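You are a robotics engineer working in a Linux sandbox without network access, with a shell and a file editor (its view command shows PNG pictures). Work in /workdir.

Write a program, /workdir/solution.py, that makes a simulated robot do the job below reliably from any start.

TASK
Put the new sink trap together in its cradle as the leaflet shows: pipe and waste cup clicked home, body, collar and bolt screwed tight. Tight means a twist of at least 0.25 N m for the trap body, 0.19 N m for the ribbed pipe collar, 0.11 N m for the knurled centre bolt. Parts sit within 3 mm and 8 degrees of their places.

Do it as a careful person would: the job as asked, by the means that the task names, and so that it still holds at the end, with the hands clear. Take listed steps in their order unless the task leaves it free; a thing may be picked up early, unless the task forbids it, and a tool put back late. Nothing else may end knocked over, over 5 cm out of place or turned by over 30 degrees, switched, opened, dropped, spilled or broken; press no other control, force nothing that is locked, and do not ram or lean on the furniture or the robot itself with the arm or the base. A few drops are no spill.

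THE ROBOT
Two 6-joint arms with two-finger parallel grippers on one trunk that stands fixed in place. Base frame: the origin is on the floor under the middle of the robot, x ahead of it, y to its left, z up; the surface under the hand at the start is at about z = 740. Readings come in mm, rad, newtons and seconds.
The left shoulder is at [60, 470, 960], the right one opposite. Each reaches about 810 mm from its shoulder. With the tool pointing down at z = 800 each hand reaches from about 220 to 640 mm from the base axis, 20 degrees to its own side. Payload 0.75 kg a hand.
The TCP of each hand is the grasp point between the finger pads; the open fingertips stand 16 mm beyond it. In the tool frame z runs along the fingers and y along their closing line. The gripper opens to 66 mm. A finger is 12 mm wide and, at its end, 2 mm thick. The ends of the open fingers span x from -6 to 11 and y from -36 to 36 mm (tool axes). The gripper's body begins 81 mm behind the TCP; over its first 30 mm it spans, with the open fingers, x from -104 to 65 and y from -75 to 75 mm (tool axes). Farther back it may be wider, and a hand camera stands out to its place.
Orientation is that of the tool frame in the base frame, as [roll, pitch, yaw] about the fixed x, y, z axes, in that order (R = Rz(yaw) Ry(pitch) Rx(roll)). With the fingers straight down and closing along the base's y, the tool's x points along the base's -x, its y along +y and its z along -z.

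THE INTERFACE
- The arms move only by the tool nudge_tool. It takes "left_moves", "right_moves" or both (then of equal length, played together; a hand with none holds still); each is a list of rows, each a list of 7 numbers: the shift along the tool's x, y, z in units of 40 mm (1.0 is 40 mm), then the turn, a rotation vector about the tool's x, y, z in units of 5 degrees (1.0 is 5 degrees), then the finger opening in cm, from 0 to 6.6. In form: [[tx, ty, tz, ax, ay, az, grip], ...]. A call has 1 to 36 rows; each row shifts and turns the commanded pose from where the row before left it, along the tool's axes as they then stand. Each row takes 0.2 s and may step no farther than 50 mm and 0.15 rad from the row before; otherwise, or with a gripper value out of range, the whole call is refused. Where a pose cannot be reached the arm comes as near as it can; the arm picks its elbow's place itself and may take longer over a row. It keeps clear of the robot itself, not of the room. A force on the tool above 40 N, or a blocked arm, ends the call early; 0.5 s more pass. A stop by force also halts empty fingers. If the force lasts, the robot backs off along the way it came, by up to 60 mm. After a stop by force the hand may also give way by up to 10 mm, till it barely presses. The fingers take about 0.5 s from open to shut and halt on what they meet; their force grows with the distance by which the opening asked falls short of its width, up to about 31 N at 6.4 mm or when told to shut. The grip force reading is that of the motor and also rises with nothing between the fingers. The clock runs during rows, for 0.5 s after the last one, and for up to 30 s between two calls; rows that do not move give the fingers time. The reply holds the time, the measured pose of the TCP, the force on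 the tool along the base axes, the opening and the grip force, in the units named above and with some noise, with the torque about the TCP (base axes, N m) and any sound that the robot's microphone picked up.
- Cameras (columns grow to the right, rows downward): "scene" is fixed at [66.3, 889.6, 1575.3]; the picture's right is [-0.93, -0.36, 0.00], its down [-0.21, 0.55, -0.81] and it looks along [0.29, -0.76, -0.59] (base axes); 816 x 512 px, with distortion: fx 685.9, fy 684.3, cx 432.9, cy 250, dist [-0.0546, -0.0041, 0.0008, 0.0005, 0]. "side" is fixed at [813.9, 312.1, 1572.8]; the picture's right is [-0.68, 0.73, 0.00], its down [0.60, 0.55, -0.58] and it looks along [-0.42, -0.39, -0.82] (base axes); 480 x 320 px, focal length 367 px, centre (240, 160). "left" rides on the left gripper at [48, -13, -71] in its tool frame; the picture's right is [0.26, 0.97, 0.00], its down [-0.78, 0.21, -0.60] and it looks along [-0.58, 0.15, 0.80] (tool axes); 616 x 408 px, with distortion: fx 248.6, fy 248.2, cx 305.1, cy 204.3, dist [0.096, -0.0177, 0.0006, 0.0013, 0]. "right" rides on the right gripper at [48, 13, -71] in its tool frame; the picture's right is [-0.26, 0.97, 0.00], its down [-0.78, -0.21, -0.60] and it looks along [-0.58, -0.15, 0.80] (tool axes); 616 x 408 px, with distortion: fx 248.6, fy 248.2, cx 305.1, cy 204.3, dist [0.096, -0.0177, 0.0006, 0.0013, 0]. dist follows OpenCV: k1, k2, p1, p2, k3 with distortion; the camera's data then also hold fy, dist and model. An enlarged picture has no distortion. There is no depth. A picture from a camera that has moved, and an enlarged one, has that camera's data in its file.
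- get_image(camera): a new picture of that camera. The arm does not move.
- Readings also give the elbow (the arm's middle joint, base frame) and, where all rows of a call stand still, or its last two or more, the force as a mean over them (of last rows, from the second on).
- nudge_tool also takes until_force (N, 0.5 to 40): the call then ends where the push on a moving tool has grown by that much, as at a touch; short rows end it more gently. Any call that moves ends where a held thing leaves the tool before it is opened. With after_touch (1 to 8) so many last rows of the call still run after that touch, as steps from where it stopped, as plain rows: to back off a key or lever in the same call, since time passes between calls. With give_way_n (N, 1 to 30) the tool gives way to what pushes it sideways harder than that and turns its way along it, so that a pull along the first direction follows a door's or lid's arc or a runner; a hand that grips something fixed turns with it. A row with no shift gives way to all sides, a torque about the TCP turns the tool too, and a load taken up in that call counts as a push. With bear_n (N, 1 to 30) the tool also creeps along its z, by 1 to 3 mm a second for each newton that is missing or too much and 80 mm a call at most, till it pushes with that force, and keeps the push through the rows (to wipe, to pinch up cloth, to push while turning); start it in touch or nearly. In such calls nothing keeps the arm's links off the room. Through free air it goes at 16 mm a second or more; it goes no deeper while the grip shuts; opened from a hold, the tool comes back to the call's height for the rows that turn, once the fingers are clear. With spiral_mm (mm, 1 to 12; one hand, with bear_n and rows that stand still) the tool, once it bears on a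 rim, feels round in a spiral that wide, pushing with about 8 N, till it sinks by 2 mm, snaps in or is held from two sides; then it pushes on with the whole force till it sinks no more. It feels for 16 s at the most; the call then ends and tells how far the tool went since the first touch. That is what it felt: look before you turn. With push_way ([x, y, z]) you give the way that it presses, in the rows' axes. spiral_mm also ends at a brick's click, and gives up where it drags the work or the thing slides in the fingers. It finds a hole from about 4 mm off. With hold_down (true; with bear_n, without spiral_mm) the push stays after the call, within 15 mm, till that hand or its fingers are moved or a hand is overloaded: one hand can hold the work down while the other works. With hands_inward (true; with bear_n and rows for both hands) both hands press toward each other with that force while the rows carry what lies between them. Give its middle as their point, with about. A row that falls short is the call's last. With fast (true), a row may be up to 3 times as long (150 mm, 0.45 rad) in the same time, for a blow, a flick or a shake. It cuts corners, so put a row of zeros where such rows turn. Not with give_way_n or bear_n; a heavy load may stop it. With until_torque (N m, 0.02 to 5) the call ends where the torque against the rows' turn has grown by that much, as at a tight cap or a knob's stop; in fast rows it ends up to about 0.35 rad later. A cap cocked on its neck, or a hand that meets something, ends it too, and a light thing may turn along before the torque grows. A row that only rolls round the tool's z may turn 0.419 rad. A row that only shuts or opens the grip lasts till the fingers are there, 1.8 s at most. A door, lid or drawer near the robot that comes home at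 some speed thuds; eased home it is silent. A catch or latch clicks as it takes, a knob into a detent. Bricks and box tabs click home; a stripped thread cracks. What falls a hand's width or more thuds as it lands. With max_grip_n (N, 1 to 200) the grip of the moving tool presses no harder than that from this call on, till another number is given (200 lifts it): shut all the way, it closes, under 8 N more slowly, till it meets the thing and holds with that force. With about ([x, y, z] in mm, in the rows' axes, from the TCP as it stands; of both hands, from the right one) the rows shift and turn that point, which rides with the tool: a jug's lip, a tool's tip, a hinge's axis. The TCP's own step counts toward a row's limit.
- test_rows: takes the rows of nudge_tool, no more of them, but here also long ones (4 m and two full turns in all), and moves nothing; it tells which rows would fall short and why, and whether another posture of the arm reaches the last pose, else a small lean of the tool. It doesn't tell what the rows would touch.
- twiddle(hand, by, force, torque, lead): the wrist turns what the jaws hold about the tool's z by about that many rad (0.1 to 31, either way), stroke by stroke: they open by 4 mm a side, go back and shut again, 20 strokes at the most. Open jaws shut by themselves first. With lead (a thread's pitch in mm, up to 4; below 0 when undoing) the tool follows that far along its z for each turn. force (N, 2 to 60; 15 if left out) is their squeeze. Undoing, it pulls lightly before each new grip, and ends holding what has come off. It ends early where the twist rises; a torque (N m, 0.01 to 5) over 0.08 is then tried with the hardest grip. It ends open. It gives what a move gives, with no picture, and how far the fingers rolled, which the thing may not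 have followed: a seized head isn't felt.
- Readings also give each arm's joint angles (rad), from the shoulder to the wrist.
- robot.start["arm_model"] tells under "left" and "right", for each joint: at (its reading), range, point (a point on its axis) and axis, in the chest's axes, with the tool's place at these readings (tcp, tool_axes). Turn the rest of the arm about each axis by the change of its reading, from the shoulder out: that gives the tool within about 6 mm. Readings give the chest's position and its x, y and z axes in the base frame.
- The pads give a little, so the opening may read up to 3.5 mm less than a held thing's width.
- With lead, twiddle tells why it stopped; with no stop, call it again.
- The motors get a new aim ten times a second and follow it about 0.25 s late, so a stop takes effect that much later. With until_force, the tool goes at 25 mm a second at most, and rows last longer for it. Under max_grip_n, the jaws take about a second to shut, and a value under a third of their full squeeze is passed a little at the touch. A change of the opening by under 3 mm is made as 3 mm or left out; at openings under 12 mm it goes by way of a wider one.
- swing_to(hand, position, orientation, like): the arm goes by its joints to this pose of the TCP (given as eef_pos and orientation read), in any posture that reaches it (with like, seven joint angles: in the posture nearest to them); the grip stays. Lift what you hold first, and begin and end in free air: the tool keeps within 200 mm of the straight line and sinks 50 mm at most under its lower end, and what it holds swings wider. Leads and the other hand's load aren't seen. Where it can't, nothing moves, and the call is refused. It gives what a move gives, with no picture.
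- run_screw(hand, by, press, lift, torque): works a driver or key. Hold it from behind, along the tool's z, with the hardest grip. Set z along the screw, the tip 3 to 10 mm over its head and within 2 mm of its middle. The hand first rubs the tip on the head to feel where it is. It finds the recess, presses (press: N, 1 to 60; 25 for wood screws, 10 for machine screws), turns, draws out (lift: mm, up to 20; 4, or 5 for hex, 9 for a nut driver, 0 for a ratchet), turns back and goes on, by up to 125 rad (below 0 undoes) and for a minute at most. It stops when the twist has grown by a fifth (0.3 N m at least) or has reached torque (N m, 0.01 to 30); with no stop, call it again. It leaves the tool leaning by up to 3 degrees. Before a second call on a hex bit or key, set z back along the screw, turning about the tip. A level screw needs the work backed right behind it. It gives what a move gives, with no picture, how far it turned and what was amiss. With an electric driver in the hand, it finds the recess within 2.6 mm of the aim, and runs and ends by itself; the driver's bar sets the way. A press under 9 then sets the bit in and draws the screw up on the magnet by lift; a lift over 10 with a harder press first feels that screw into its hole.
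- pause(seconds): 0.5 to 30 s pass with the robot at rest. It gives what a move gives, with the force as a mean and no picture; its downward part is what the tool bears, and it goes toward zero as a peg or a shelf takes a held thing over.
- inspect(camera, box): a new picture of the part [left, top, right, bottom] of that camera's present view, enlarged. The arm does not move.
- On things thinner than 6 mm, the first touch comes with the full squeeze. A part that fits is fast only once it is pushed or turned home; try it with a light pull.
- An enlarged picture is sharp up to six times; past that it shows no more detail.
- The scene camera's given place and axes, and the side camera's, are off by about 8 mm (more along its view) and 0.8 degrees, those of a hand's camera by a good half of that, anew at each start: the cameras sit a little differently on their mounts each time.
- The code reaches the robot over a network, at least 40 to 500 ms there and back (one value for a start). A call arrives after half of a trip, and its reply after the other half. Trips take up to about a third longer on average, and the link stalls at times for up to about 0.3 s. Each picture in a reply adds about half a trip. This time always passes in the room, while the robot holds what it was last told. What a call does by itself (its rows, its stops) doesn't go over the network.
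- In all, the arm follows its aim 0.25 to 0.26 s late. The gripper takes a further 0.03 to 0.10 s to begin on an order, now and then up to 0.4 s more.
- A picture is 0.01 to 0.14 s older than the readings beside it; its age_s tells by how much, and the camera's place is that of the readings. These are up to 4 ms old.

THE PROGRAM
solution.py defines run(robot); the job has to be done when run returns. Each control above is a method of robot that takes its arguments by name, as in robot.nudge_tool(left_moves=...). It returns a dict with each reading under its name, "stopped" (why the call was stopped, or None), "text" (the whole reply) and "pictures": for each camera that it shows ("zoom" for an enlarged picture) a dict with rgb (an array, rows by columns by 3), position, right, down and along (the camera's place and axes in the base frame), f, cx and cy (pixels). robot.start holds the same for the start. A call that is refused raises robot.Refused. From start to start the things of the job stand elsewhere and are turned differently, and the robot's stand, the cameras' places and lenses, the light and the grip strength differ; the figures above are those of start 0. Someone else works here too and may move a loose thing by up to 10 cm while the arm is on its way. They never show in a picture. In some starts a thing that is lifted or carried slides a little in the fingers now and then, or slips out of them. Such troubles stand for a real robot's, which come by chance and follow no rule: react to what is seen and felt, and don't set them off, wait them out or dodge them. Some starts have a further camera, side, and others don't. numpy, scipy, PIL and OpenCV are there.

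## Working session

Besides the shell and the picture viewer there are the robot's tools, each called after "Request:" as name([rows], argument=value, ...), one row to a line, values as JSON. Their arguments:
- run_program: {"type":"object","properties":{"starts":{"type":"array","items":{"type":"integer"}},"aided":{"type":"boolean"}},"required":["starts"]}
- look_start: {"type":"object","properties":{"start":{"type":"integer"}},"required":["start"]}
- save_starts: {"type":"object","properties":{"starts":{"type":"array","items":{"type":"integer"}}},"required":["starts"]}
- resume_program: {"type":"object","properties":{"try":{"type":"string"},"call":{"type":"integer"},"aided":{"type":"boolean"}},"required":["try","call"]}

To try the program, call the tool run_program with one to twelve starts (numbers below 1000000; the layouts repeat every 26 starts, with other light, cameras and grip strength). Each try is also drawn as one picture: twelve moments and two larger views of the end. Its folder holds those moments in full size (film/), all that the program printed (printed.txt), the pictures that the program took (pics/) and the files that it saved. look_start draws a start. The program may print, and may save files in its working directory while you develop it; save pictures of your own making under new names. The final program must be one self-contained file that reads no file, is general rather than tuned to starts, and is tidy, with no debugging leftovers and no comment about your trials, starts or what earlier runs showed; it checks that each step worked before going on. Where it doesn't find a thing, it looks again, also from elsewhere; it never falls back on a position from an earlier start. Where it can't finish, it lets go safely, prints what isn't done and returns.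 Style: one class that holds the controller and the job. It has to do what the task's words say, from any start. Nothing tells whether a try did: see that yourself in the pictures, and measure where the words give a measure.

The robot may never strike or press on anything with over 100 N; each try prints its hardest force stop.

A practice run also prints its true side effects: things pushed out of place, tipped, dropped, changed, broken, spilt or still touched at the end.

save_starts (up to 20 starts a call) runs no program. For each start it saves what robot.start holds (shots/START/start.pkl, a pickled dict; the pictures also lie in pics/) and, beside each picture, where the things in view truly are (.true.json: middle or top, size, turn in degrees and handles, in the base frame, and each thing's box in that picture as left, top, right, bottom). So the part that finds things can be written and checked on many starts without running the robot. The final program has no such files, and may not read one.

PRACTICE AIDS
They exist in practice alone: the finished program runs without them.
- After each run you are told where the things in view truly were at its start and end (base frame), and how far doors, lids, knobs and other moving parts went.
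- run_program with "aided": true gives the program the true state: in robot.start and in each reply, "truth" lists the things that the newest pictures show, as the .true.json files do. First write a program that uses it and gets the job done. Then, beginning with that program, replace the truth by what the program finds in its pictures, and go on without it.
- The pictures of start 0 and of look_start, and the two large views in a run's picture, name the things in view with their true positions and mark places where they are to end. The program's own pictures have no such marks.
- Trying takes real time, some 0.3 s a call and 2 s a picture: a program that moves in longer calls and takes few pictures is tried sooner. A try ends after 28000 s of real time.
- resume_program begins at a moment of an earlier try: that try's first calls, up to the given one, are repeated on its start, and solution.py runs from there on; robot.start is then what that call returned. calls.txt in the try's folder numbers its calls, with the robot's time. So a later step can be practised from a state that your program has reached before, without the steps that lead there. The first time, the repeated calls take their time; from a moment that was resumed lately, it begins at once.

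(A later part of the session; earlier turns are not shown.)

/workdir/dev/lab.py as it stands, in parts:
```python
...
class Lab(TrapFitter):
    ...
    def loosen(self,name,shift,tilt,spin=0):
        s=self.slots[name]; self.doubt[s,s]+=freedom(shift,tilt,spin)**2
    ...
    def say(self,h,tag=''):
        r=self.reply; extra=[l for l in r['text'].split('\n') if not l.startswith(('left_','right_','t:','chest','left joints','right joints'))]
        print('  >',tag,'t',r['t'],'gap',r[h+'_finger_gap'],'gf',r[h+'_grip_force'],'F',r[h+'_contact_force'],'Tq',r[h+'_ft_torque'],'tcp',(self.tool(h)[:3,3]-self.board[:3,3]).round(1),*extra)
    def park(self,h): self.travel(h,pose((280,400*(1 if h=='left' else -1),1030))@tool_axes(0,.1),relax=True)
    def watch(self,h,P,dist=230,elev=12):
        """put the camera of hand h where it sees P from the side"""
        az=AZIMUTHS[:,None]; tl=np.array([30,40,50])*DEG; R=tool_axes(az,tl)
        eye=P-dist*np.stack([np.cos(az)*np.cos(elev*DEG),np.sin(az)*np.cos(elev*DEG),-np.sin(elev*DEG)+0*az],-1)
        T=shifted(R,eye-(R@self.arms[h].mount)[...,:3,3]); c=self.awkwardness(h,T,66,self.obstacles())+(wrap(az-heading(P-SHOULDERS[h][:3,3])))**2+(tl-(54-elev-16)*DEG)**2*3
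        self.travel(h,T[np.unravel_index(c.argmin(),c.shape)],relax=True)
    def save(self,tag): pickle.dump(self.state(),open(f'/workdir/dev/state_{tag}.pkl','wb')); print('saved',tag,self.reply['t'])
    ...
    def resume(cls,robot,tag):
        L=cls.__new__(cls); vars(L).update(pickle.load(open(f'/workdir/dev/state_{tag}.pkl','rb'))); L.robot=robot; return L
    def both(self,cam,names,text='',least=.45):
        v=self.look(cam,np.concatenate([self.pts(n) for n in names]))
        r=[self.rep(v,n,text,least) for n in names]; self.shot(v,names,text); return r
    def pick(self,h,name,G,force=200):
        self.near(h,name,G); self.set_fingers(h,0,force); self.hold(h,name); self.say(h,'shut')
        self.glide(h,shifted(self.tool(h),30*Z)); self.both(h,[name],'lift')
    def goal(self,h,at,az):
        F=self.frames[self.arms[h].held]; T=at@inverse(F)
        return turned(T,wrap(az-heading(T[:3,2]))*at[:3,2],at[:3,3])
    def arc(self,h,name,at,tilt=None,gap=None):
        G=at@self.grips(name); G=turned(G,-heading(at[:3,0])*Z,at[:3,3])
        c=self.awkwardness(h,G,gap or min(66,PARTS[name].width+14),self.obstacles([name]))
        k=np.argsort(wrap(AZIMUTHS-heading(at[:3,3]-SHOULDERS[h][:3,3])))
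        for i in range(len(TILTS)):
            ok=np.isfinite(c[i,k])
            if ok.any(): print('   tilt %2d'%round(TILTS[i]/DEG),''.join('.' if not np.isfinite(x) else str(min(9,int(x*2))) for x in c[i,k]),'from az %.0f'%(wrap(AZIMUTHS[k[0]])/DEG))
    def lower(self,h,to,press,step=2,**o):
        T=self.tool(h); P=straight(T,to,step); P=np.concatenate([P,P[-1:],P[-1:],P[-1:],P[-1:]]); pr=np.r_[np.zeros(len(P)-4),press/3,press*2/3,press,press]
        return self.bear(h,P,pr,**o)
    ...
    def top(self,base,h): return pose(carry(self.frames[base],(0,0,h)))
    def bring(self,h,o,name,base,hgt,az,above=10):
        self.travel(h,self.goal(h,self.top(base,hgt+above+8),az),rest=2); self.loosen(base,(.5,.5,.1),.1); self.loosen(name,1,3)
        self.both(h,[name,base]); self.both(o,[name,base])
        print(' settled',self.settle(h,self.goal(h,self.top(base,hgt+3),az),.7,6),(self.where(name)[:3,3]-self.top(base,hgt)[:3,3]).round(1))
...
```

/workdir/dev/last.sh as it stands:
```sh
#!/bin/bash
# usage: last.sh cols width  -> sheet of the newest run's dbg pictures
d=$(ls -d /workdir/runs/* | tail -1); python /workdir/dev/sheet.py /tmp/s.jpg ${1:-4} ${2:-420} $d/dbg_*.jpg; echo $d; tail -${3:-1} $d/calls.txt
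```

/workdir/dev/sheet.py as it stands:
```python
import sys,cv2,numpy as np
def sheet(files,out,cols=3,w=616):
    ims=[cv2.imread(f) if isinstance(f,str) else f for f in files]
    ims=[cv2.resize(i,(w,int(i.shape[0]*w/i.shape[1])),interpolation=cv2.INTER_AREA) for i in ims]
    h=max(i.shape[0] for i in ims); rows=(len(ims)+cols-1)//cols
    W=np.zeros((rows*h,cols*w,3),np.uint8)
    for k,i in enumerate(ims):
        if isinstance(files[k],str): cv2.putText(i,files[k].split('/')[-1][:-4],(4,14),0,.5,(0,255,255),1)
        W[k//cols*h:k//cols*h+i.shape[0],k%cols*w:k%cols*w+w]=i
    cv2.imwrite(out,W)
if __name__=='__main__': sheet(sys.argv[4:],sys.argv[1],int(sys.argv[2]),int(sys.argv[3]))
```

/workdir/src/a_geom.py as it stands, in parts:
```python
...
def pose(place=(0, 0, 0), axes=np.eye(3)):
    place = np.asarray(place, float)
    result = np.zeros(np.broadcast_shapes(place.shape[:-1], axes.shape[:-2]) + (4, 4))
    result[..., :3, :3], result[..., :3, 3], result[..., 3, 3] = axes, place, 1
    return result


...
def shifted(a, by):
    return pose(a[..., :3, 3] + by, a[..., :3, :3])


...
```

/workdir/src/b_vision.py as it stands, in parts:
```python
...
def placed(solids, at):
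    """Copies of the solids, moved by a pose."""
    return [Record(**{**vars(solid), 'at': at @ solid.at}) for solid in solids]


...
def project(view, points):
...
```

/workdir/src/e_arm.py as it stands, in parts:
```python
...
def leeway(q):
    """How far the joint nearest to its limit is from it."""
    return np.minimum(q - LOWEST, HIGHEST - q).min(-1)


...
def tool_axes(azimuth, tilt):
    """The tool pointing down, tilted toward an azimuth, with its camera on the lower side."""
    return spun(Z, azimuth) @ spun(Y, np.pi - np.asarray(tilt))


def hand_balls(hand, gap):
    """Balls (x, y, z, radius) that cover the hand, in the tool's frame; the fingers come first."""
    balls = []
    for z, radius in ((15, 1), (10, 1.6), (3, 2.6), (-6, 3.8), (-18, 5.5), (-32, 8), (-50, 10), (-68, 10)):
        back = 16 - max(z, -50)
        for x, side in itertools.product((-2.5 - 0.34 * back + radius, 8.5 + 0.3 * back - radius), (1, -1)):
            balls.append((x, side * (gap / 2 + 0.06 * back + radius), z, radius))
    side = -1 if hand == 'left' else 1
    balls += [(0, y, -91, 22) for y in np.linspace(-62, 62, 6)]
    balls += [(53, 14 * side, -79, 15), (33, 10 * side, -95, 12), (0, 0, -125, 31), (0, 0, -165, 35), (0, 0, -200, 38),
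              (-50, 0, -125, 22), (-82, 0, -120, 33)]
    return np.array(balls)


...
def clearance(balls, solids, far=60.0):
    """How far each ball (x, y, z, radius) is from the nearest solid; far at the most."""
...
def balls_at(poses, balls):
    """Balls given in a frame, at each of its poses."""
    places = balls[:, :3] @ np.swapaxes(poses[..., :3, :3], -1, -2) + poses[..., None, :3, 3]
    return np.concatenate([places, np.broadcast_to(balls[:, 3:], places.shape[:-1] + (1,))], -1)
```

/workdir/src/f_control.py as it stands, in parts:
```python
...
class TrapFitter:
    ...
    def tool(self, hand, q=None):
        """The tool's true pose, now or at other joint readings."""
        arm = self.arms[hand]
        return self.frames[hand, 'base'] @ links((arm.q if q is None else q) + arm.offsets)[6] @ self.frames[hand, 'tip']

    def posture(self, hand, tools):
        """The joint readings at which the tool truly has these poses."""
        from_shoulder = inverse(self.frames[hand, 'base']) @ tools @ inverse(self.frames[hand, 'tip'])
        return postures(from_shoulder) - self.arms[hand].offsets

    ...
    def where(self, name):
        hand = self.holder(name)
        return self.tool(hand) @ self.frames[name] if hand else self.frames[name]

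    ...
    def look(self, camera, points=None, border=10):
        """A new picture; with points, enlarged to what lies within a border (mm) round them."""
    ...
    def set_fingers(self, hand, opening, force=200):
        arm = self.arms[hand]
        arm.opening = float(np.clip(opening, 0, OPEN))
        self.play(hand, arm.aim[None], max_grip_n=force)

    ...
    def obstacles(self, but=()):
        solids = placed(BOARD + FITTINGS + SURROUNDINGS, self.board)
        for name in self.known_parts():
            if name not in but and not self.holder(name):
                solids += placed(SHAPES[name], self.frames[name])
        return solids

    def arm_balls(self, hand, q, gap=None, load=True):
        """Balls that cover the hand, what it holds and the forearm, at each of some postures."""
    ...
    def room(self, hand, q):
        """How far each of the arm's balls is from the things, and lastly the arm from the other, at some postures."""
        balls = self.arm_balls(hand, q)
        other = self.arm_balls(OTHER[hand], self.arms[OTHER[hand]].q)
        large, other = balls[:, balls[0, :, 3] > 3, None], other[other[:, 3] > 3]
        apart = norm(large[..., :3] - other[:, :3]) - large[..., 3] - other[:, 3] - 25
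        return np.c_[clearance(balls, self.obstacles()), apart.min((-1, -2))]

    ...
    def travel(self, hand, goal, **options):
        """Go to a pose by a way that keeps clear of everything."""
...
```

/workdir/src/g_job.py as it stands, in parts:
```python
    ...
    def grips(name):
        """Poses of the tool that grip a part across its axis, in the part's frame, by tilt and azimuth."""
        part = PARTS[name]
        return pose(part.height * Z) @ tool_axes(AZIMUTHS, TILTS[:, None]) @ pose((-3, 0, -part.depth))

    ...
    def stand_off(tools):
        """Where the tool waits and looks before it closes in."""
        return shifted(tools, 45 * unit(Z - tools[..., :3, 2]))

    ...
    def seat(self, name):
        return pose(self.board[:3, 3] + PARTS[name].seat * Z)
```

```bash
cd /workdir; cat > /tmp/t.py <<'E'
import sys; sys.path.insert(0,'/workdir/dev')
from lab import *
L=Lab.resume(None,'flange1')
name='bolt';h='left'; at=L.frames[name]; print(at[:3,3], L.frames[h,'base'][:3,3], L.arms[h].offsets/DEG)
G=at@L.grips(name); solids=L.obstacles([name])+placed(SHAPES[name],at)
for P in (G,L.stand_off(G),shifted(G,30*Z)):
    q=L.posture(h,P); lw=leeway(q)
    for i in range(8,14):
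        k=lw[i].argsort()[::-1][:3]
        print(round(TILTS[i]/DEG),AZIMUTHS[k]/DEG,lw[i,k],q[i,k[0]],[clearance(L.arm_balls(h,q[i,j][None],34,False),solids,16.).min().round(1) for j in k])
E
python /tmp/t.py
```

```text
[635.  23. 750.] [ 46.53 472.06 958.75] [-0.05 -0.05 -0.8  -0.45 -3.29 -0.64]
40 [322.5 352.5 337.5] [-0.22 -0.26 -0.26] [-0.65  1.38  0.25  0.01  0.88  0.01] [np.float64(-17.3), np.float64(-19.8), np.float64(-19.9)]
45 [322.5 315.  330. ] [-0.01 -0.02 -0.02] [-0.65  1.21  0.63  0.01  0.58  0.01] [np.float64(-17.1), np.float64(-9.3), np.float64(-21.9)]
50 [322.5 315.  330. ] [0.04 0.03 0.03] [-0.65  1.16  0.78  0.01  0.39  0.01] [np.float64(-20.7), np.float64(-14.1), np.float64(-19.9)]
55 [315.  330.  322.5] [0.06 0.06 0.05] [-0.61  1.14  0.87 -0.65  0.28  0.76] [np.float64(-21.1), np.float64(-19.7), np.float64(-23.0)]
60 [307.5 315.  330. ] [0.04 0.04 0.04] [-0.57  1.16  0.89 -1.31  0.37  1.5 ] [np.float64(-22.4), np.float64(-19.6), np.float64(-19.0)]
65 [315.  330.  307.5] [0.06 0.06 0.04] [-0.6   1.14  1.   -2.19  0.26  2.3 ] [np.float64(-17.4), np.float64(-19.7), np.float64(-18.7)]
40 [322.5 315.  330. ] [0.1  0.09 0.09] [-0.65  1.1   0.66  0.02  0.74  0.01] [np.float64(-13.5), np.float64(-1.0), np.float64(-23.4)]
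45 [322.5 315.  330. ] [0.17 0.16 0.16] [-0.65  1.03  0.85  0.02  0.53  0.  ] [np.float64(-9.1), np.float64(2.6), np.float64(-19.0)]
50 [315.  330.  322.5] [0.21 0.2  0.18] [-0.61  0.99  0.97 -0.39  0.4   0.5 ] [np.float64(4.9), np.float64(-18.1), np.float64(-8.9)]
55 [307.5 337.5 300. ] [0.2  0.2  0.16] [-0.56  1.    1.02 -0.97  0.4   1.17] [np.float64(14.6), np.float64(-21.6), np.float64(16.0)]
60 [337.5 307.5 300. ] [0.2  0.2  0.17] [-0.75  0.99  1.1   1.48  0.37 -1.64] [np.float64(-22.3), np.float64(9.9), np.float64(16.0)]
65 [307.5 337.5 300. ] [0.21 0.21 0.17] [-0.55  0.99  1.16 -1.88  0.41  2.08] [np.float64(7.3), np.float64(-23.6), np.float64(16.0)]
40 [322.5 352.5 337.5] [-0.21 -0.26 -0.26] [-0.65  1.32  0.26  0.01  0.92  0.01] [np.float64(-14.7), np.float64(-16.5), np.float64(-16.8)]
45 [322.5 315.  330. ] [0.05 0.03 0.03] [-0.65  1.15  0.64  0.01  0.62  0.01] [np.float64(-18.6), np.float64(-8.8), np.float64(-22.7)]
50 [322.5 315.  330. ] [0.1  0.09 0.09] [-0.65  1.1   0.8   0.02  0.43  0.01] [np.float64(-18.4), np.float64(-6.7), np.float64(-23.1)]
55 [315.  330.  307.5] [0.12 0.12 0.09] [-0.61  1.08  0.89 -0.56  0.32  0.66] [np.float64(-4.0), np.float64(-23.3), np.float64(5.3)]
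60 [307.5 337.5 300. ] [0.11 0.11 0.06] [-0.57  1.09  0.92 -1.2   0.38  1.38] [np.float64(-2.3), np.float64(-17.3), np.float64(4.0)]
65 [307.5 337.5 330. ] [0.11 0.11 0.07] [-0.56  1.09  0.98 -1.66  0.38  1.84] [np.float64(-9.3), np.float64(-15.8), np.float64(-21.5)]
```

```bash
cd /workdir; cat > solution.py <<'E'
import sys; sys.path.insert(0,'/workdir/dev')
from lab import *
def run(robot):
    L=Lab.resume(robot,'flange1'); h,o='left','right'
    L.park(o); 
    L.travel(h,pose((330,60,1000))@tool_axes(-60*DEG,30*DEG),rest=2)
    k=0
    for P in (pose((330,-130,1060))@tool_axes(90*DEG,70*DEG),pose((230,-50,1010))@tool_axes(50*DEG,75*DEG)):
        L.travel(o,P,rest=2)
        for op in (66,30):
            L.set_fingers(h,op); v=L.look(o); im=v.rgb[...,::-1].clip(0,255); im=(255*(im/255)**.55).astype(np.uint8).copy()
            B=balls_at(L.tool(h),hand_balls(h,op))
            im=cv2.resize(im,None,fx=1.5,fy=1.5)
            for b in B[32:]:
                cv2.circle(im,tuple(int(x*1.5) for x in project(v,b[None,:3])[0]),int(1.5*b[3]*v.focal[0]/((b[:3]-v.pose[:3,3])@v.pose[:3,2])),(0,255,255),1)
            k+=1; cv2.imwrite('dbg_%03d.jpg'%k,im)
E
```

```text
(no output)
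```

Request:
resume_program(try="038_start0", call=477)

```text
start 0: the program ran to its end; ended at 766 s after 13 calls; force stops 0; side effects: none; picture: runs/040_start0/film.png
truly, at the start (base frame, mm): red bowl seal middle [400.0, 135.0, 761.0], turned -90.0 degrees; blue pipe washer middle [535.0, 155.0, 762.0], turned -90.0 degrees; black waste gasket middle [395.0, -180.0, 761.0], turned -90.0 degrees; waste flange middle [432.0, -384.0, 752.0], turned 83.0 degrees; domed stopper middle [621.0, -272.0, 761.0], turned 25.0 degrees; trap body middle [351.0, 257.0, 790.0], turned 91.0 degrees; tail pipe middle [581.0, 76.0, 797.0], turned -137.0 degrees; ribbed pipe collar middle [489.0, -90.0, 761.0], turned -108.0 degrees; waste cup middle [511.0, 87.0, 773.0], turned -76.0 degrees; knurled centre bolt middle [635.0, 23.0, 770.0], turned -77.0 degrees; trap bowl middle [525.0, -5.0, 778.0], turned -90.0 degrees; teal trap board middle [480.0, -5.0, 755.0], turned -90.0 degrees
truly, at the end (base frame, mm): red bowl seal middle [525.0, -5.0, 792.0], turned -136.0 degrees; black waste gasket middle [526.0, -5.0, 948.0], turned -138.0 degrees; waste flange middle [525.0, -4.0, 945.0], turned -149.0 degrees; domed stopper middle [621.0, -272.0, 761.0], turned 25.0 degrees; trap body middle [524.0, 10.0, 834.0], turned 98.0 degrees; tail pipe middle [525.0, -5.0, 872.0], turned -126.0 degrees; ribbed pipe collar middle [525.0, -5.0, 874.0], turned -103.0 degrees; waste cup middle [525.0, -5.0, 925.0], turned -48.0 degrees; knurled centre bolt middle [635.0, 23.0, 770.0], turned -77.0 degrees; teal trap board middle [480.0, -5.0, 755.0], turned -90.0 degrees; trap bowl middle [525.0, -5.0, 778.0], turned -91.0 degrees
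```

```bash
cd /workdir; dev/last.sh 2 800
```

```text
/workdir/runs/040_start0
490 765.7 s get_image
```

View /tmp/s.jpg

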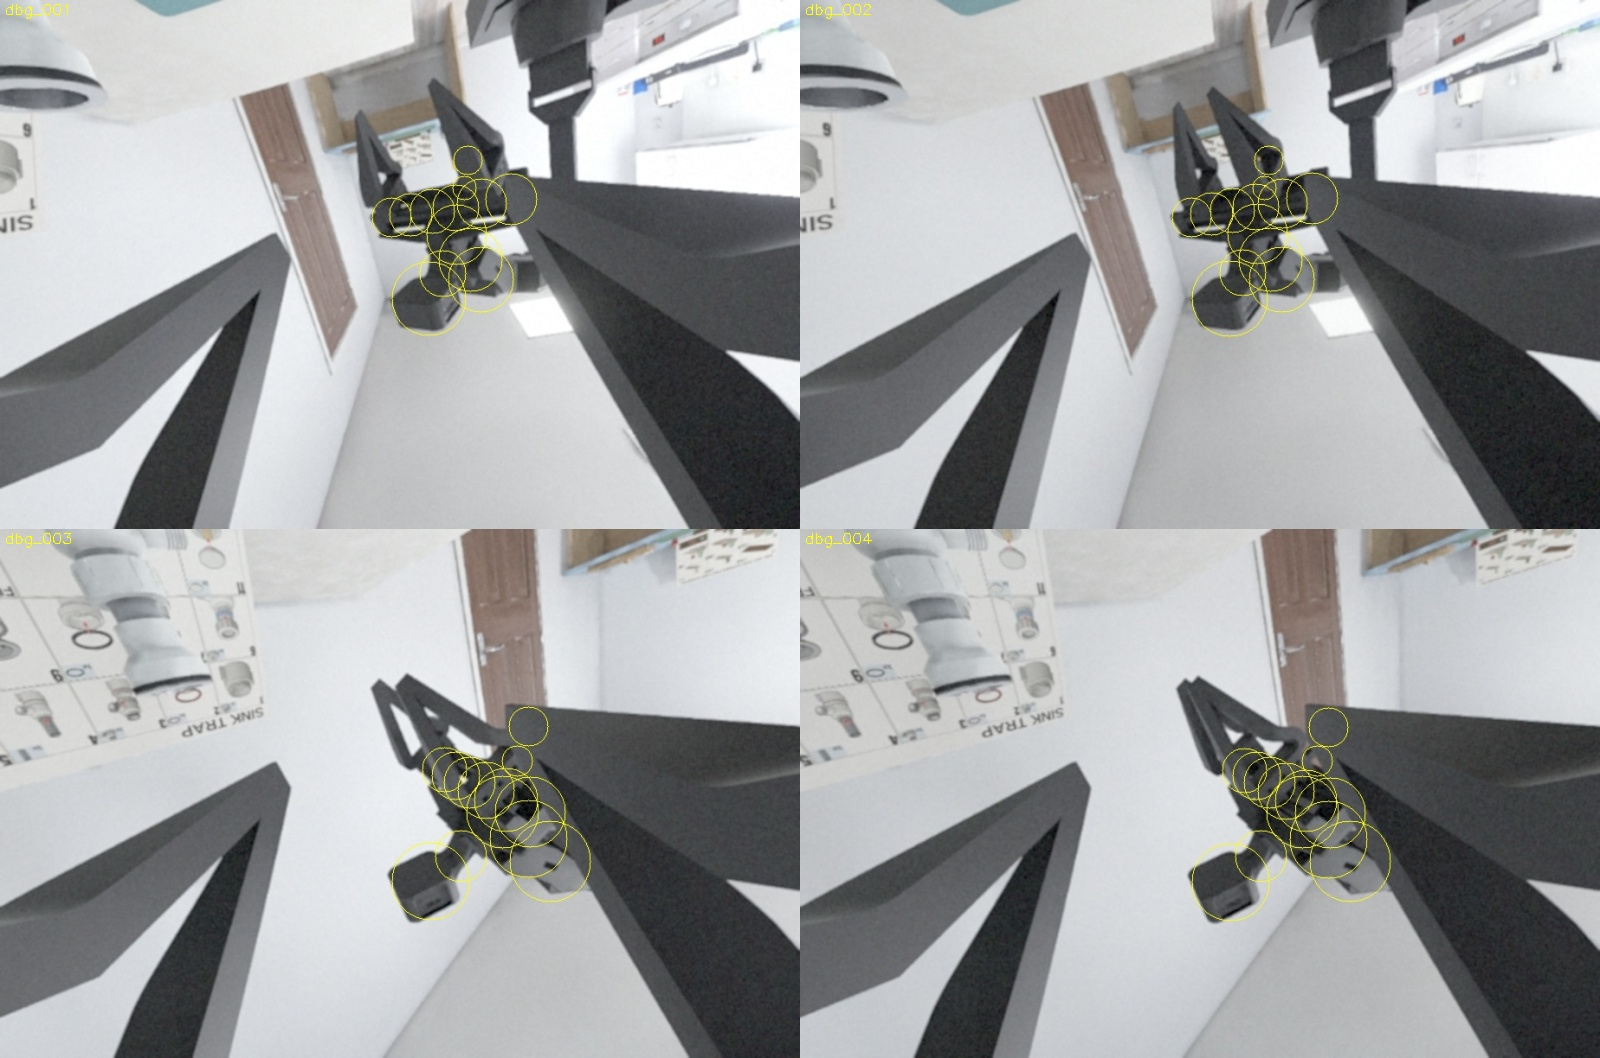

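```bash
cd /workdir; python - <<'E'
s=open('src/e_arm.py').read()
s=s.replace("balls += [(0, y, -91, 22) for y in np.linspace(-62, 62, 6)]","balls += [(0, y, z, 21) for y in np.linspace(-58, 58, 6) for z in (-93, -109)]")
open('src/e_arm.py','w').write(s)
E
cat > solution.py <<'E'
import sys; sys.path.insert(0,'/workdir/dev')
from lab import *
def run(robot):
    L=Lab.resume(robot,'flange1'); name='bolt'; h,o='left','right'
    L.watch(o,L.board[:3,3]+195*Z,230,35)
    L.arc(h,name,L.seat(name))
    G=pose(32*Z)@tool_axes(305*DEG,57*DEG)@pose((-3,0,-9)); print(L.room(h,L.posture(h,L.frames[name]@G)[None])[0,32:].min(),leeway(L.posture(h,L.frames[name]@G)))
    L.pick(h,name,G); L.say(h); az=-20*DEG
    if L.arms[h].gap<10: return
    L.bring(h,o,name,'flange',2.6,az); L.save('bolt0'); L.loosen(name,.5,1); L.both(h,[name,'flange']); L.both(o,[name,'flange'])
    L.lower(h,L.goal(h,L.top('flange',-1),az),0); L.say(h,'in %.1f'%(L.where(name)[2,3]-750))
    L.lower(h,L.goal(h,L.top('flange',-4),az),2); L.say(h,'in %.1f'%(L.where(name)[2,3]-750)); L.loosen(name,1,2); L.both(o,[name,'flange']); L.both(h,[name,'flange'])
    L.save('bolt1')
E
```

```text
(no output)
```

Request:
resume_program(try="038_start0", call=477)

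```text
start 0: the program ran to its end; ended at 757 s after 11 calls; force stops 1, the hardest at 40 N; side effects: trap body is still touched; trap washer does not stay where it was left; trap nut does not stay where it was left; trap flange does not stay where it was left; trap bowl does not stay where it was left; trap pipe does not stay where it was left; picture: runs/041_start0/film.png
truly, at the start (base frame, mm): red bowl seal middle [400.0, 135.0, 761.0], turned -90.0 degrees; blue pipe washer middle [535.0, 155.0, 762.0], turned -90.0 degrees; black waste gasket middle [395.0, -180.0, 761.0], turned -90.0 degrees; waste flange middle [432.0, -384.0, 752.0], turned 83.0 degrees; domed stopper middle [621.0, -272.0, 761.0], turned 25.0 degrees; trap body middle [351.0, 257.0, 790.0], turned 91.0 degrees; tail pipe middle [581.0, 76.0, 797.0], turned -137.0 degrees; ribbed pipe collar middle [489.0, -90.0, 761.0], turned -108.0 degrees; waste cup middle [511.0, 87.0, 773.0], turned -76.0 degrees; knurled centre bolt middle [635.0, 23.0, 770.0], turned -77.0 degrees; trap bowl middle [525.0, -5.0, 778.0], turned -90.0 degrees; teal trap board middle [480.0, -5.0, 755.0], turned -90.0 degrees
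truly, at the end (base frame, mm): red bowl seal middle [527.0, -15.0, 794.0], turned -135.0 degrees; black waste gasket middle [516.0, -22.0, 949.0], turned -134.0 degrees; waste flange middle [516.0, -22.0, 947.0], turned -145.0 degrees; domed stopper middle [625.0, -280.0, 761.0], turned 24.0 degrees; trap body middle [522.0, -2.0, 837.0], turned 100.0 degrees; tail pipe middle [522.0, -18.0, 873.0], turned -124.0 degrees; ribbed pipe collar middle [521.0, -19.0, 876.0], turned -100.0 degrees; waste cup middle [518.0, -21.0, 926.0], turned -46.0 degrees; knurled centre bolt middle [654.0, 20.0, 759.0], turned -88.0 degrees; trap bowl middle [528.0, -13.0, 780.0], turned -89.0 degrees; leaflet middle [763.0, -7.0, 873.0], turned -91.0 degrees; teal trap board middle [485.0, -12.0, 755.0], turned -90.0 degrees
   tilt 30 .......................545...................... from az 135
   tilt 35 ....................522111225................... from az 135
   tilt 40 ...................42111111124.................. from az 135
   tilt 45 ..................5211111111125................. from az 135
   tilt 50 ..................3111111111113................. from az 135
   tilt 55 .................521111222111126................ from az 135
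   tilt 60 .................422222343222224................ from az 135
   tilt 65 .................3222235.4322223................ from az 135
-12.798546600723931 0.02200781403987362
  see bolt near left 0.51 n87 st3.9 at [110.7  26.6   0. ] tilt [-0.  -0.1] 
  > shut t 755.8 gap 0.0 gf 24.2 F [0.9, 0.1, -2.1] Tq [0.03, -0.04, -0.06] tcp [105.8  31.2  35.4] stops so far: 1, the hardest at 40 N
  see bolt lift left 0.01 n52 st0.0 at [110.2  26.1  29.4] tilt [-0.1  0.3] 
  >  t 757.3 gap 0.0 gf 24.2 F [5.5, -2.4, -4.0] Tq [-0.01, -0.07, 0.03] tcp [105.2  30.8  64.7] stops so far: 1, the hardest at 40 N
```

```bash
cd /workdir; cat dev/sheet.py; python dev/sheet.py /tmp/s.jpg 5 400 $(for s in 1 2 3 4 6 7 8 9 10 12 13 14 16 17 18 19 21 23 24 25; do ls shots/$s/pics/*scene.png; done); grep -n "swing_about\|stroke\|back" runs/01[7-9]_start0/solution.py runs/02[01]_start0/solution.py | cut -c1-260; grep -h "stroke\|see body" runs/018_start0/printed.txt runs/019_start0/printed.txt runs/020_start0/printed.txt | cut -c1-150 | head -40
```

```text
import sys,cv2,numpy as np
def sheet(files,out,cols=3,w=616):
    ims=[cv2.imread(f) if isinstance(f,str) else f for f in files]
    ims=[cv2.resize(i,(w,int(i.shape[0]*w/i.shape[1])),interpolation=cv2.INTER_AREA) for i in ims]
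    h=max(i.shape[0] for i in ims); rows=(len(ims)+cols-1)//cols
    W=np.zeros((rows*h,cols*w,3),np.uint8)
    for k,i in enumerate(ims):
        if isinstance(files[k],str): cv2.putText(i,files[k].split('/')[-1][:-4],(4,14),0,.5,(0,255,255),1)
        W[k//cols*h:k//cols*h+i.shape[0],k%cols*w:k%cols*w+w]=i
    cv2.imwrite(out,W)
if __name__=='__main__': sheet(sys.argv[4:],sys.argv[1],int(sys.argv[2]),int(sys.argv[3]))
runs/018_start0/solution.py:12:        L.swing_about(h,'body',-80,4,until_torque=.3); L.say(h,'stroke %d'%k); L.loosen('body',.5,1,2); L.both(o,['body'])
runs/019_start0/solution.py:8:        ok=L.swing_about(h,'body',-80,4,until_torque=tq[0]); 
runs/019_start0/solution.py:9:        if not ok or len(tq)<6: L.say(h,'stroke %d tq %.1f'%(k,tq[0]))
runs/020_start0/solution.py:6:        L.swing_about(h,'body',-80,4)
runs/021_start0/solution.py:7:        L.stroke(h,'body',46,3,1,9,pitch=0); L.loosen('body',.3,.5,5); L.both(o,['body'])
runs/021_start0/solution.py:9:        tight=L.stroke(h,'body',-80,4,1 if k<11 else 5,.38,**(dict(until_torque=.1) if k>=11 else {}))
  see body near left 0.48 n259 st11.1 at [-172.6  248.     0. ] tilt [-0.   0.1] yaw 91
  see body lift left 0.57 n284 st0.7 at [-172.   248.7   29.5] tilt [-0.1  0.2] yaw 92
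  see body  left 0.54 n284 st2.5 at [-1.7 -0.  66.9] tilt [2.1 0.4] yaw -171
  see body  right 0.68 n381 st6.3 at [-1.9  0.6 66.9] tilt [1.6 0.5] yaw -171
  see body  right 0.66 n371 st2.6 at [ 0.3  0.1 52.9] tilt [-0.1  0.1] yaw -172
  > stroke 0 t 103.5 gap 39.7 gf 30.7 F [-4.2, 0.4, 4.0] Tq [-0.24, -0.09, 0.06] tcp [ -0.4   2.7 133.2]
  see body  right 0.61 n400 st10.3 at [-0.6  1.7 53. ] tilt [-1.1  0.9] yaw 105
  see body free right 0.56 n288 st5.5 at [-0.   0.2 52.2] tilt [0.1 0.3] yaw 106
  > stroke 1 t 114.3 gap 40.0 gf 30.8 F [-5.4, 0.3, 5.7] Tq [-0.25, 0.01, 0.1] tcp [ -0.4   2.4 133.3]
  see body  right 0.64 n389 st3.2 at [-0.6  0.9 52.3] tilt [-0.7  0.4] yaw 27
  see body free right 0.59 n268 st1.3 at [-0.2  0.2 52. ] tilt [ 0.1 -0. ] yaw 28
  > stroke 2 t 126.1 gap 39.7 gf 30.6 F [-5.8, 0.6, 5.7] Tq [-0.26, -0.02, 0.1] tcp [ -1.4   1.8 131.9]
  see body  right 0.65 n499 st2.7 at [-0.9  1.1 51.6] tilt [-1.2  0. ] yaw -52
  see body free right 0.62 n382 st1.2 at [-0.1  0.6 50.9] tilt [ 0.1 -0.1] yaw -51
0 turned -79 Tz 0.12   see body free right 0.70 n351 st1.9 at [-0.1  0.9 50.4] tilt [-0.4 -0.3] yaw -131
1 turned -79 Tz 0.08   see body free right 0.52 n262 st7.4 at [ 0.9  0.9 49.5] tilt [-0.1 -0.5] yaw 153
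2 turned -79 Tz 0.04   see body free right 0.61 n245 st2.0 at [ 0.   0.7 49.2] tilt [-0.1  0.2] yaw 72
3 turned -79 Tz 0.09   see body free right 0.68 n278 st4.9 at [ 0.1  1.1 48.6] tilt [ 0. -0.] yaw -5
4 turned -79 Tz 0.08   see body free right 0.71 n352 st5.8 at [ 0.9  1.1 47.7] tilt [-0.1 -0.4] yaw -86
5 turned -79 Tz 0.1   see body free right 0.70 n346 st5.3 at [ 0.3  1.5 46.9] tilt [-0.3 -0.2] yaw -167
6 turned -79 Tz 0.1   see body free right 0.64 n299 st6.8 at [ 1.3  1.  46.5] tilt [-0.2 -0.1] yaw 113
7 turned -79 Tz 0.09   see body free right 0.64 n269 st3.9 at [ 1.   0.6 46. ] tilt [-0.2 -0.3] yaw 36
8 turned -79 Tz 0.08   see body free right 0.67 n264 st2.3 at [ 0.4  1.3 45.4] tilt [0.1 0.1] yaw -43
9 turned -79 Tz 0.09   see body free right 0.71 n378 st2.0 at [ 0.   1.5 44.7] tilt [-0.3 -0.4] yaw -123
10 turned -79 Tz 0.74   see body free right 0.63 n282 st4.6 at [ 1.7  2.2 43.9] tilt [-0.3 -0.5] yaw 178
11 turned -79 Tz 0.56   see body free right 0.31 n217 st0.8 at [ 3.7  6.9 44.4] tilt [-0.9 -1.4] yaw 99
12 turned -79 Tz 0.2   see body free right 0.48 n278 st20.5 at [-1.6  1.6 45.6] tilt [-0.3  0.1] yaw 16
13 turned -79 Tz 0.08   see body free right 0.24 n319 st5.1 at [ 0.7  2.9 45.7] tilt [-1.  -0.9] yaw -65
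14 turned -80 Tz 0.16   see body free right 0.11 n342 st6.1 at [-4.3 -4.8 50.7] tilt [-1.8  0.5] yaw -146
  > stroke 15 tq 0.3 t 301.9 gap 0.0 gf 24.1 F [2.3, -2.7, 1.0] Tq [0.02, 0.08, -0.01] tcp [ -2.7  -4.9 139.4] stopped in row 10 (left hand): the held
15 turned -45 Tz -0.01   see body free right 0.10 n356 st0.5 at [-0.  -6.5 59.7] tilt [-2.4  1.3] yaw 168
  > stroke 16 tq 0.3 t 311.4 gap 0.0 gf 22.7 F [-2.8, 2.6, 2.6] Tq [0.03, -0.06, 0.02] tcp [  6.2  -5.7 130.4]
16 turned -78 Tz 0.02   see body free right 0.03 n300 st0.1 at [ 7.5 -3.1 58.7] tilt [-1.3  1.9] yaw 88
  > stroke 17 tq 0.5 t 321.0 gap 0.0 gf 24.4 F [-0.4, 0.0, 0.4] Tq [-0.04, 0.0, -0.01] tcp [ -8.9   0.2 128.2] stopped in row 7 (left hand): the held 
17 turned -32 Tz -0.01   see body free right 0.07 n233 st2.4 at [  4.8 -11.7  70.3] tilt [-0.4  3.5] yaw 57
  > stroke 18 tq 0.7 t 330.1 gap 0.0 gf 23.0 F [-4.8, 3.2, 0.7] Tq [-0.01, -0.09, 0.02] tcp [  5.4  -0.6 127.3]
18 turned -79 Tz 0.02   see body free right 0.10 n328 st2.1 at [12.  -1.5 57.5] tilt [ 2.  -1.5] yaw -23
  > stroke 19 tq 1.0 t 340.2 gap 0.0 gf 23.7 F [-7.0, 5.0, 0.9] Tq [-0.01, -0.09, 0.03] tcp [ 11.8  16.1 115. ]
19 turned -79 Tz 0.03   see body free right 0.13 n330 st2.6 at [17.5  8.8 43. ] tilt [-2.4 -5.1] yaw -103
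  > stroke 20 tq 1.5 t 351.0 gap 0.0 gf 23.7 F [-6.6, 4.5, 0.3] Tq [-0.05, -0.06, 0.04] tcp [ 14.7  23.  105.9]
```

View /tmp/s.jpg

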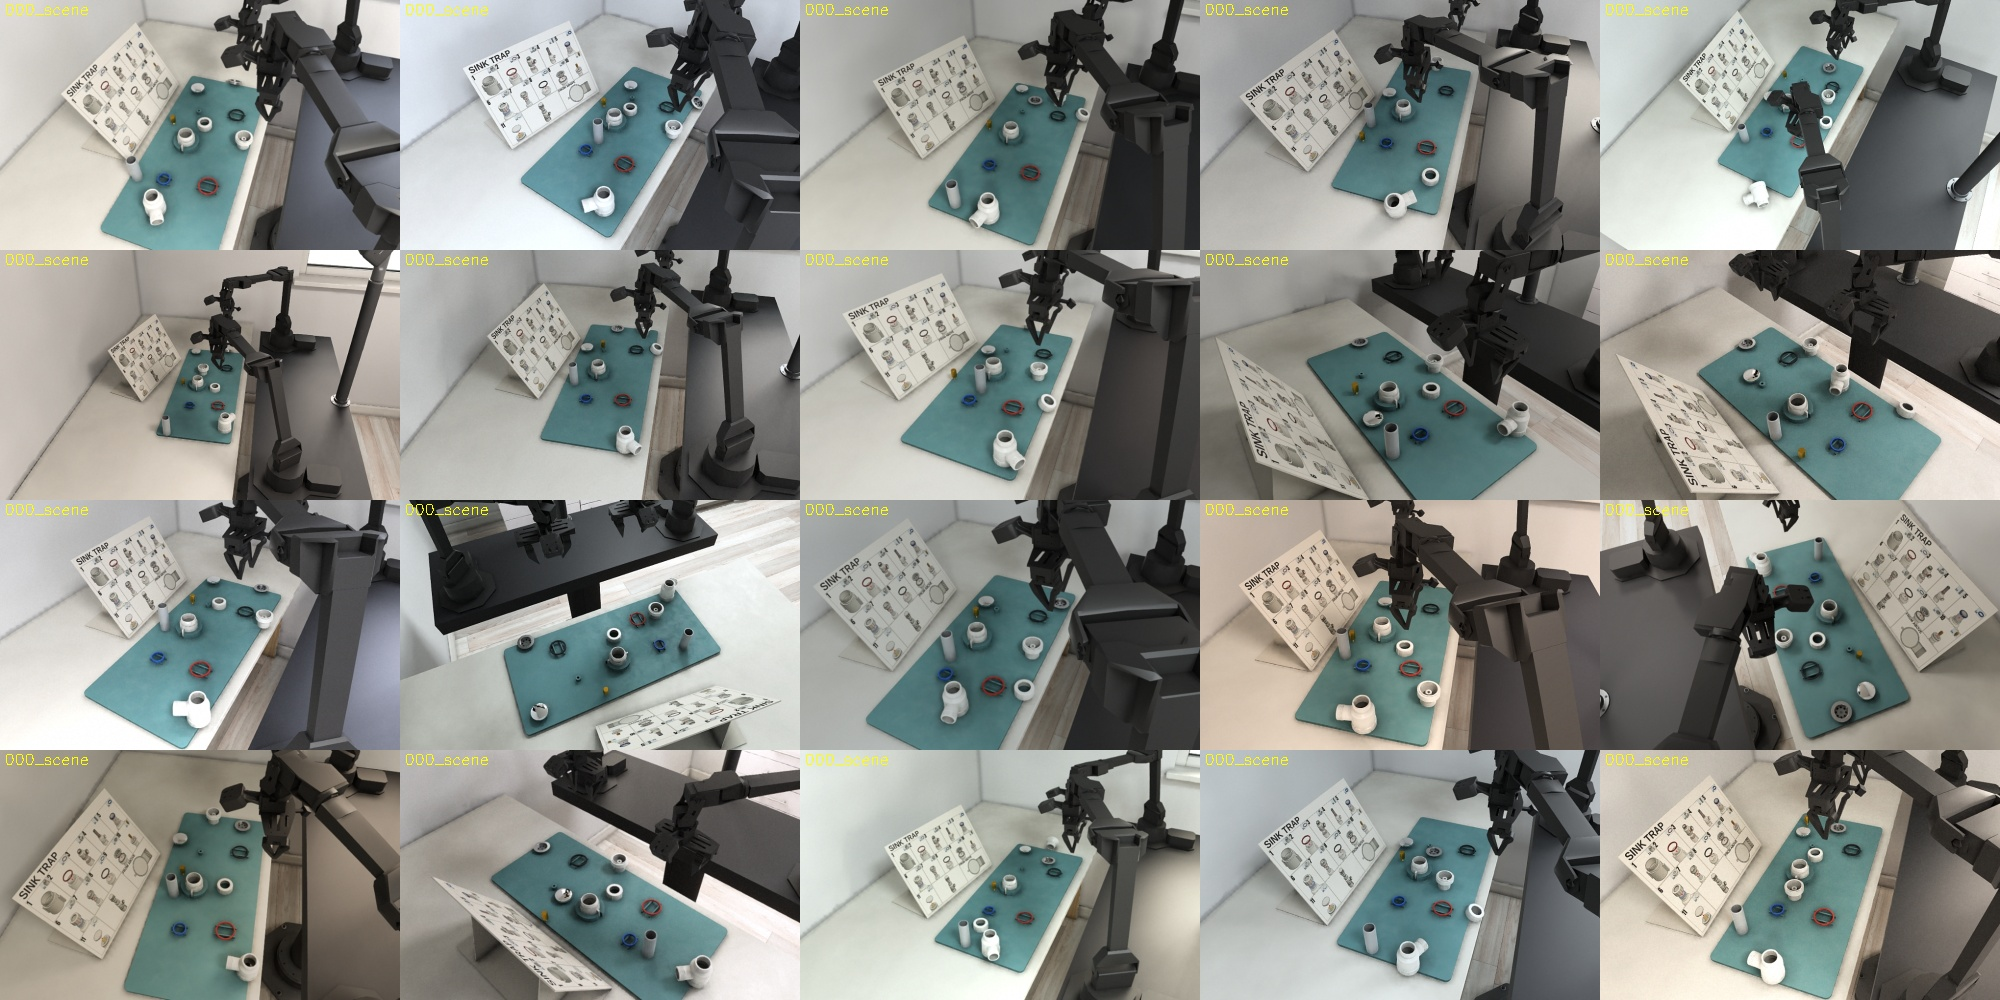

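```bash
cd /workdir; cat runs/021_start0/solution.py; head -14 runs/021_start0/printed.txt | cut -c1-170; head -8 runs/022_start0/printed.txt | cut -c1-170; sed -n 1,12p runs/037_start0/calls.txt | head -3; python - <<'E'
import cv2,glob
fs=sorted(glob.glob('/workdir/runs/038_start0/pics/*.png')); print(fs[:4])
E
```

```text
import sys; sys.path.insert(0,'/workdir/dev')
from lab import *
def run(robot):
    L=Lab.resume(robot,'body1'); h='left'; o='right'; az=-7*DEG
    for k in range(2):
        L.regrip(h,'body',az-46*DEG,40*DEG); L.set_fingers(h,0); L.hold(h,'body',1,1)
        L.stroke(h,'body',46,3,1,9,pitch=0); L.loosen('body',.3,.5,5); L.both(o,['body'])
    for k in range(20):
        tight=L.stroke(h,'body',-80,4,1 if k<11 else 5,.38,**(dict(until_torque=.1) if k>=11 else {}))
        L.regrip(h,'body',az,40*DEG); L.loosen('body',.3,.5,15); L.both(o,['body'],'free')
        if tight: break
        L.set_fingers(h,0); L.hold(h,'body',1,1)
    L.glide(h,L.stand_off(L.tool(h))); L.save('body4')
  stroke 45 [-0.31]   see body  right 0.09 n397 st2.9 at [ 0.3 -0.  54.9] tilt [0.1 0.3] yaw -126
  stroke 45 [-0.57]   see body  right 0.31 n386 st5.9 at [-2.  -0.3 54.2] tilt [ 0.7 -0.2] yaw -81
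  stroke -80 [0.08]   see body free right 0.33 n339 st8.9 at [-0.3  2.2 54.3] tilt [-0.8 -1.9] yaw -162
  stroke -79 [0.1]   see body free right 0.46 n286 st31.6 at [ 0.3  1.3 51.9] tilt [-0.4 -0.8] yaw 137
  stroke -79 [0.08]   see body free right 0.51 n242 st4.6 at [-0.2  1.7 50.8] tilt [-0.1 -0.3] yaw 56
  stroke -78 [0.09]   see body free right 0.39 n282 st4.2 at [ 1.7  3.6 51.5] tilt [-1.7 -1.1] yaw -25
  stroke -78 [0.1]   see body free right 0.30 n363 st39.2 at [ 4.7  5.7 52.4] tilt [-3.1  0.4] yaw -105
  stroke -79 [0.05]   see body free right 0.17 n275 st12.3 at [ 3.5  6.1 52.5] tilt [-1.1  1.8] yaw 174
  stroke -80 [0.09]   see body free right 0.31 n293 st18.8 at [ 4.   6.3 52.3] tilt [0.8 0.3] yaw 93
  stroke -79 [0.11]   see body free right 0.32 n270 st13.1 at [ 3.4  7.1 52.3] tilt [-0.6 -2.1] yaw 12
  stroke -79 [0.09]   see body free right 0.14 n352 st1.9 at [ 4.4  9.2 53.3] tilt [-3.4 -1.1] yaw -69
  stroke -78 [0.13]   see body free right 0.15 n344 st5.0 at [ 5.8 12.  53.3] tilt [-3.1  1.6] yaw -149
  stroke -79 [0.05]   see body free right 0.28 n272 st10.6 at [ 5.4 12.4 52.6] tilt [-0.5  2. ] yaw 130
  stroke -79 [0.06, 0.04, 0.05, 0.02, 0.1]   see body free right 0.31 n231 st18.0 at [ 4.9 10.9 52.3] tilt [ 0.7 -0.2] yaw 49
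  see bowl  right 0.65 n249 st1.7 at [-1.  -0.8  0.2] tilt [-0.2 -0.2] 
  see body  right 0.67 n394 st4.2 at [ 0.4  0.1 73.8] tilt [-1.   0.3] yaw 107
  >  t 103.5 gap 39.7 gf 29.7 F [-7.4, 4.8, 0.4] Tq [-0.01, -0.01, -0.03] tcp [  0.8  -0.  139.2]
  > down t 105.7 gap 39.7 gf 30.7 F [2.1, -2.6, 13.1] Tq [-0.22, 0.3, -0.04] tcp [ -0.6   0.2 132.7]
  see bowl  right 0.84 n91 st2.1 at [-1.  -1.3 -0. ] tilt [ 0.  -0.4] 
  see body  right 0.65 n408 st3.1 at [-1.1 -1.1 53.1] tilt [-0.2 -0.4] yaw 106
  see bowl  right 0.89 n82 st1.0 at [-1.1 -1.1  0.2] tilt [ 0.1 -0.4] 
  see body  right 0.65 n274 st1.2 at [-1.2 -1.3 53.4] tilt [0.  0.3] yaw 108
1 7.9 s nudge_tool
2 8.0 s get_image
3 11.3 s nudge_tool
['/workdir/runs/038_start0/pics/517_zoom.png', '/workdir/runs/038_start0/pics/519_zoom.png', '/workdir/runs/038_start0/pics/521_zoom.png', '/workdir/runs/038_start0/pics/524_zoom.png']
```

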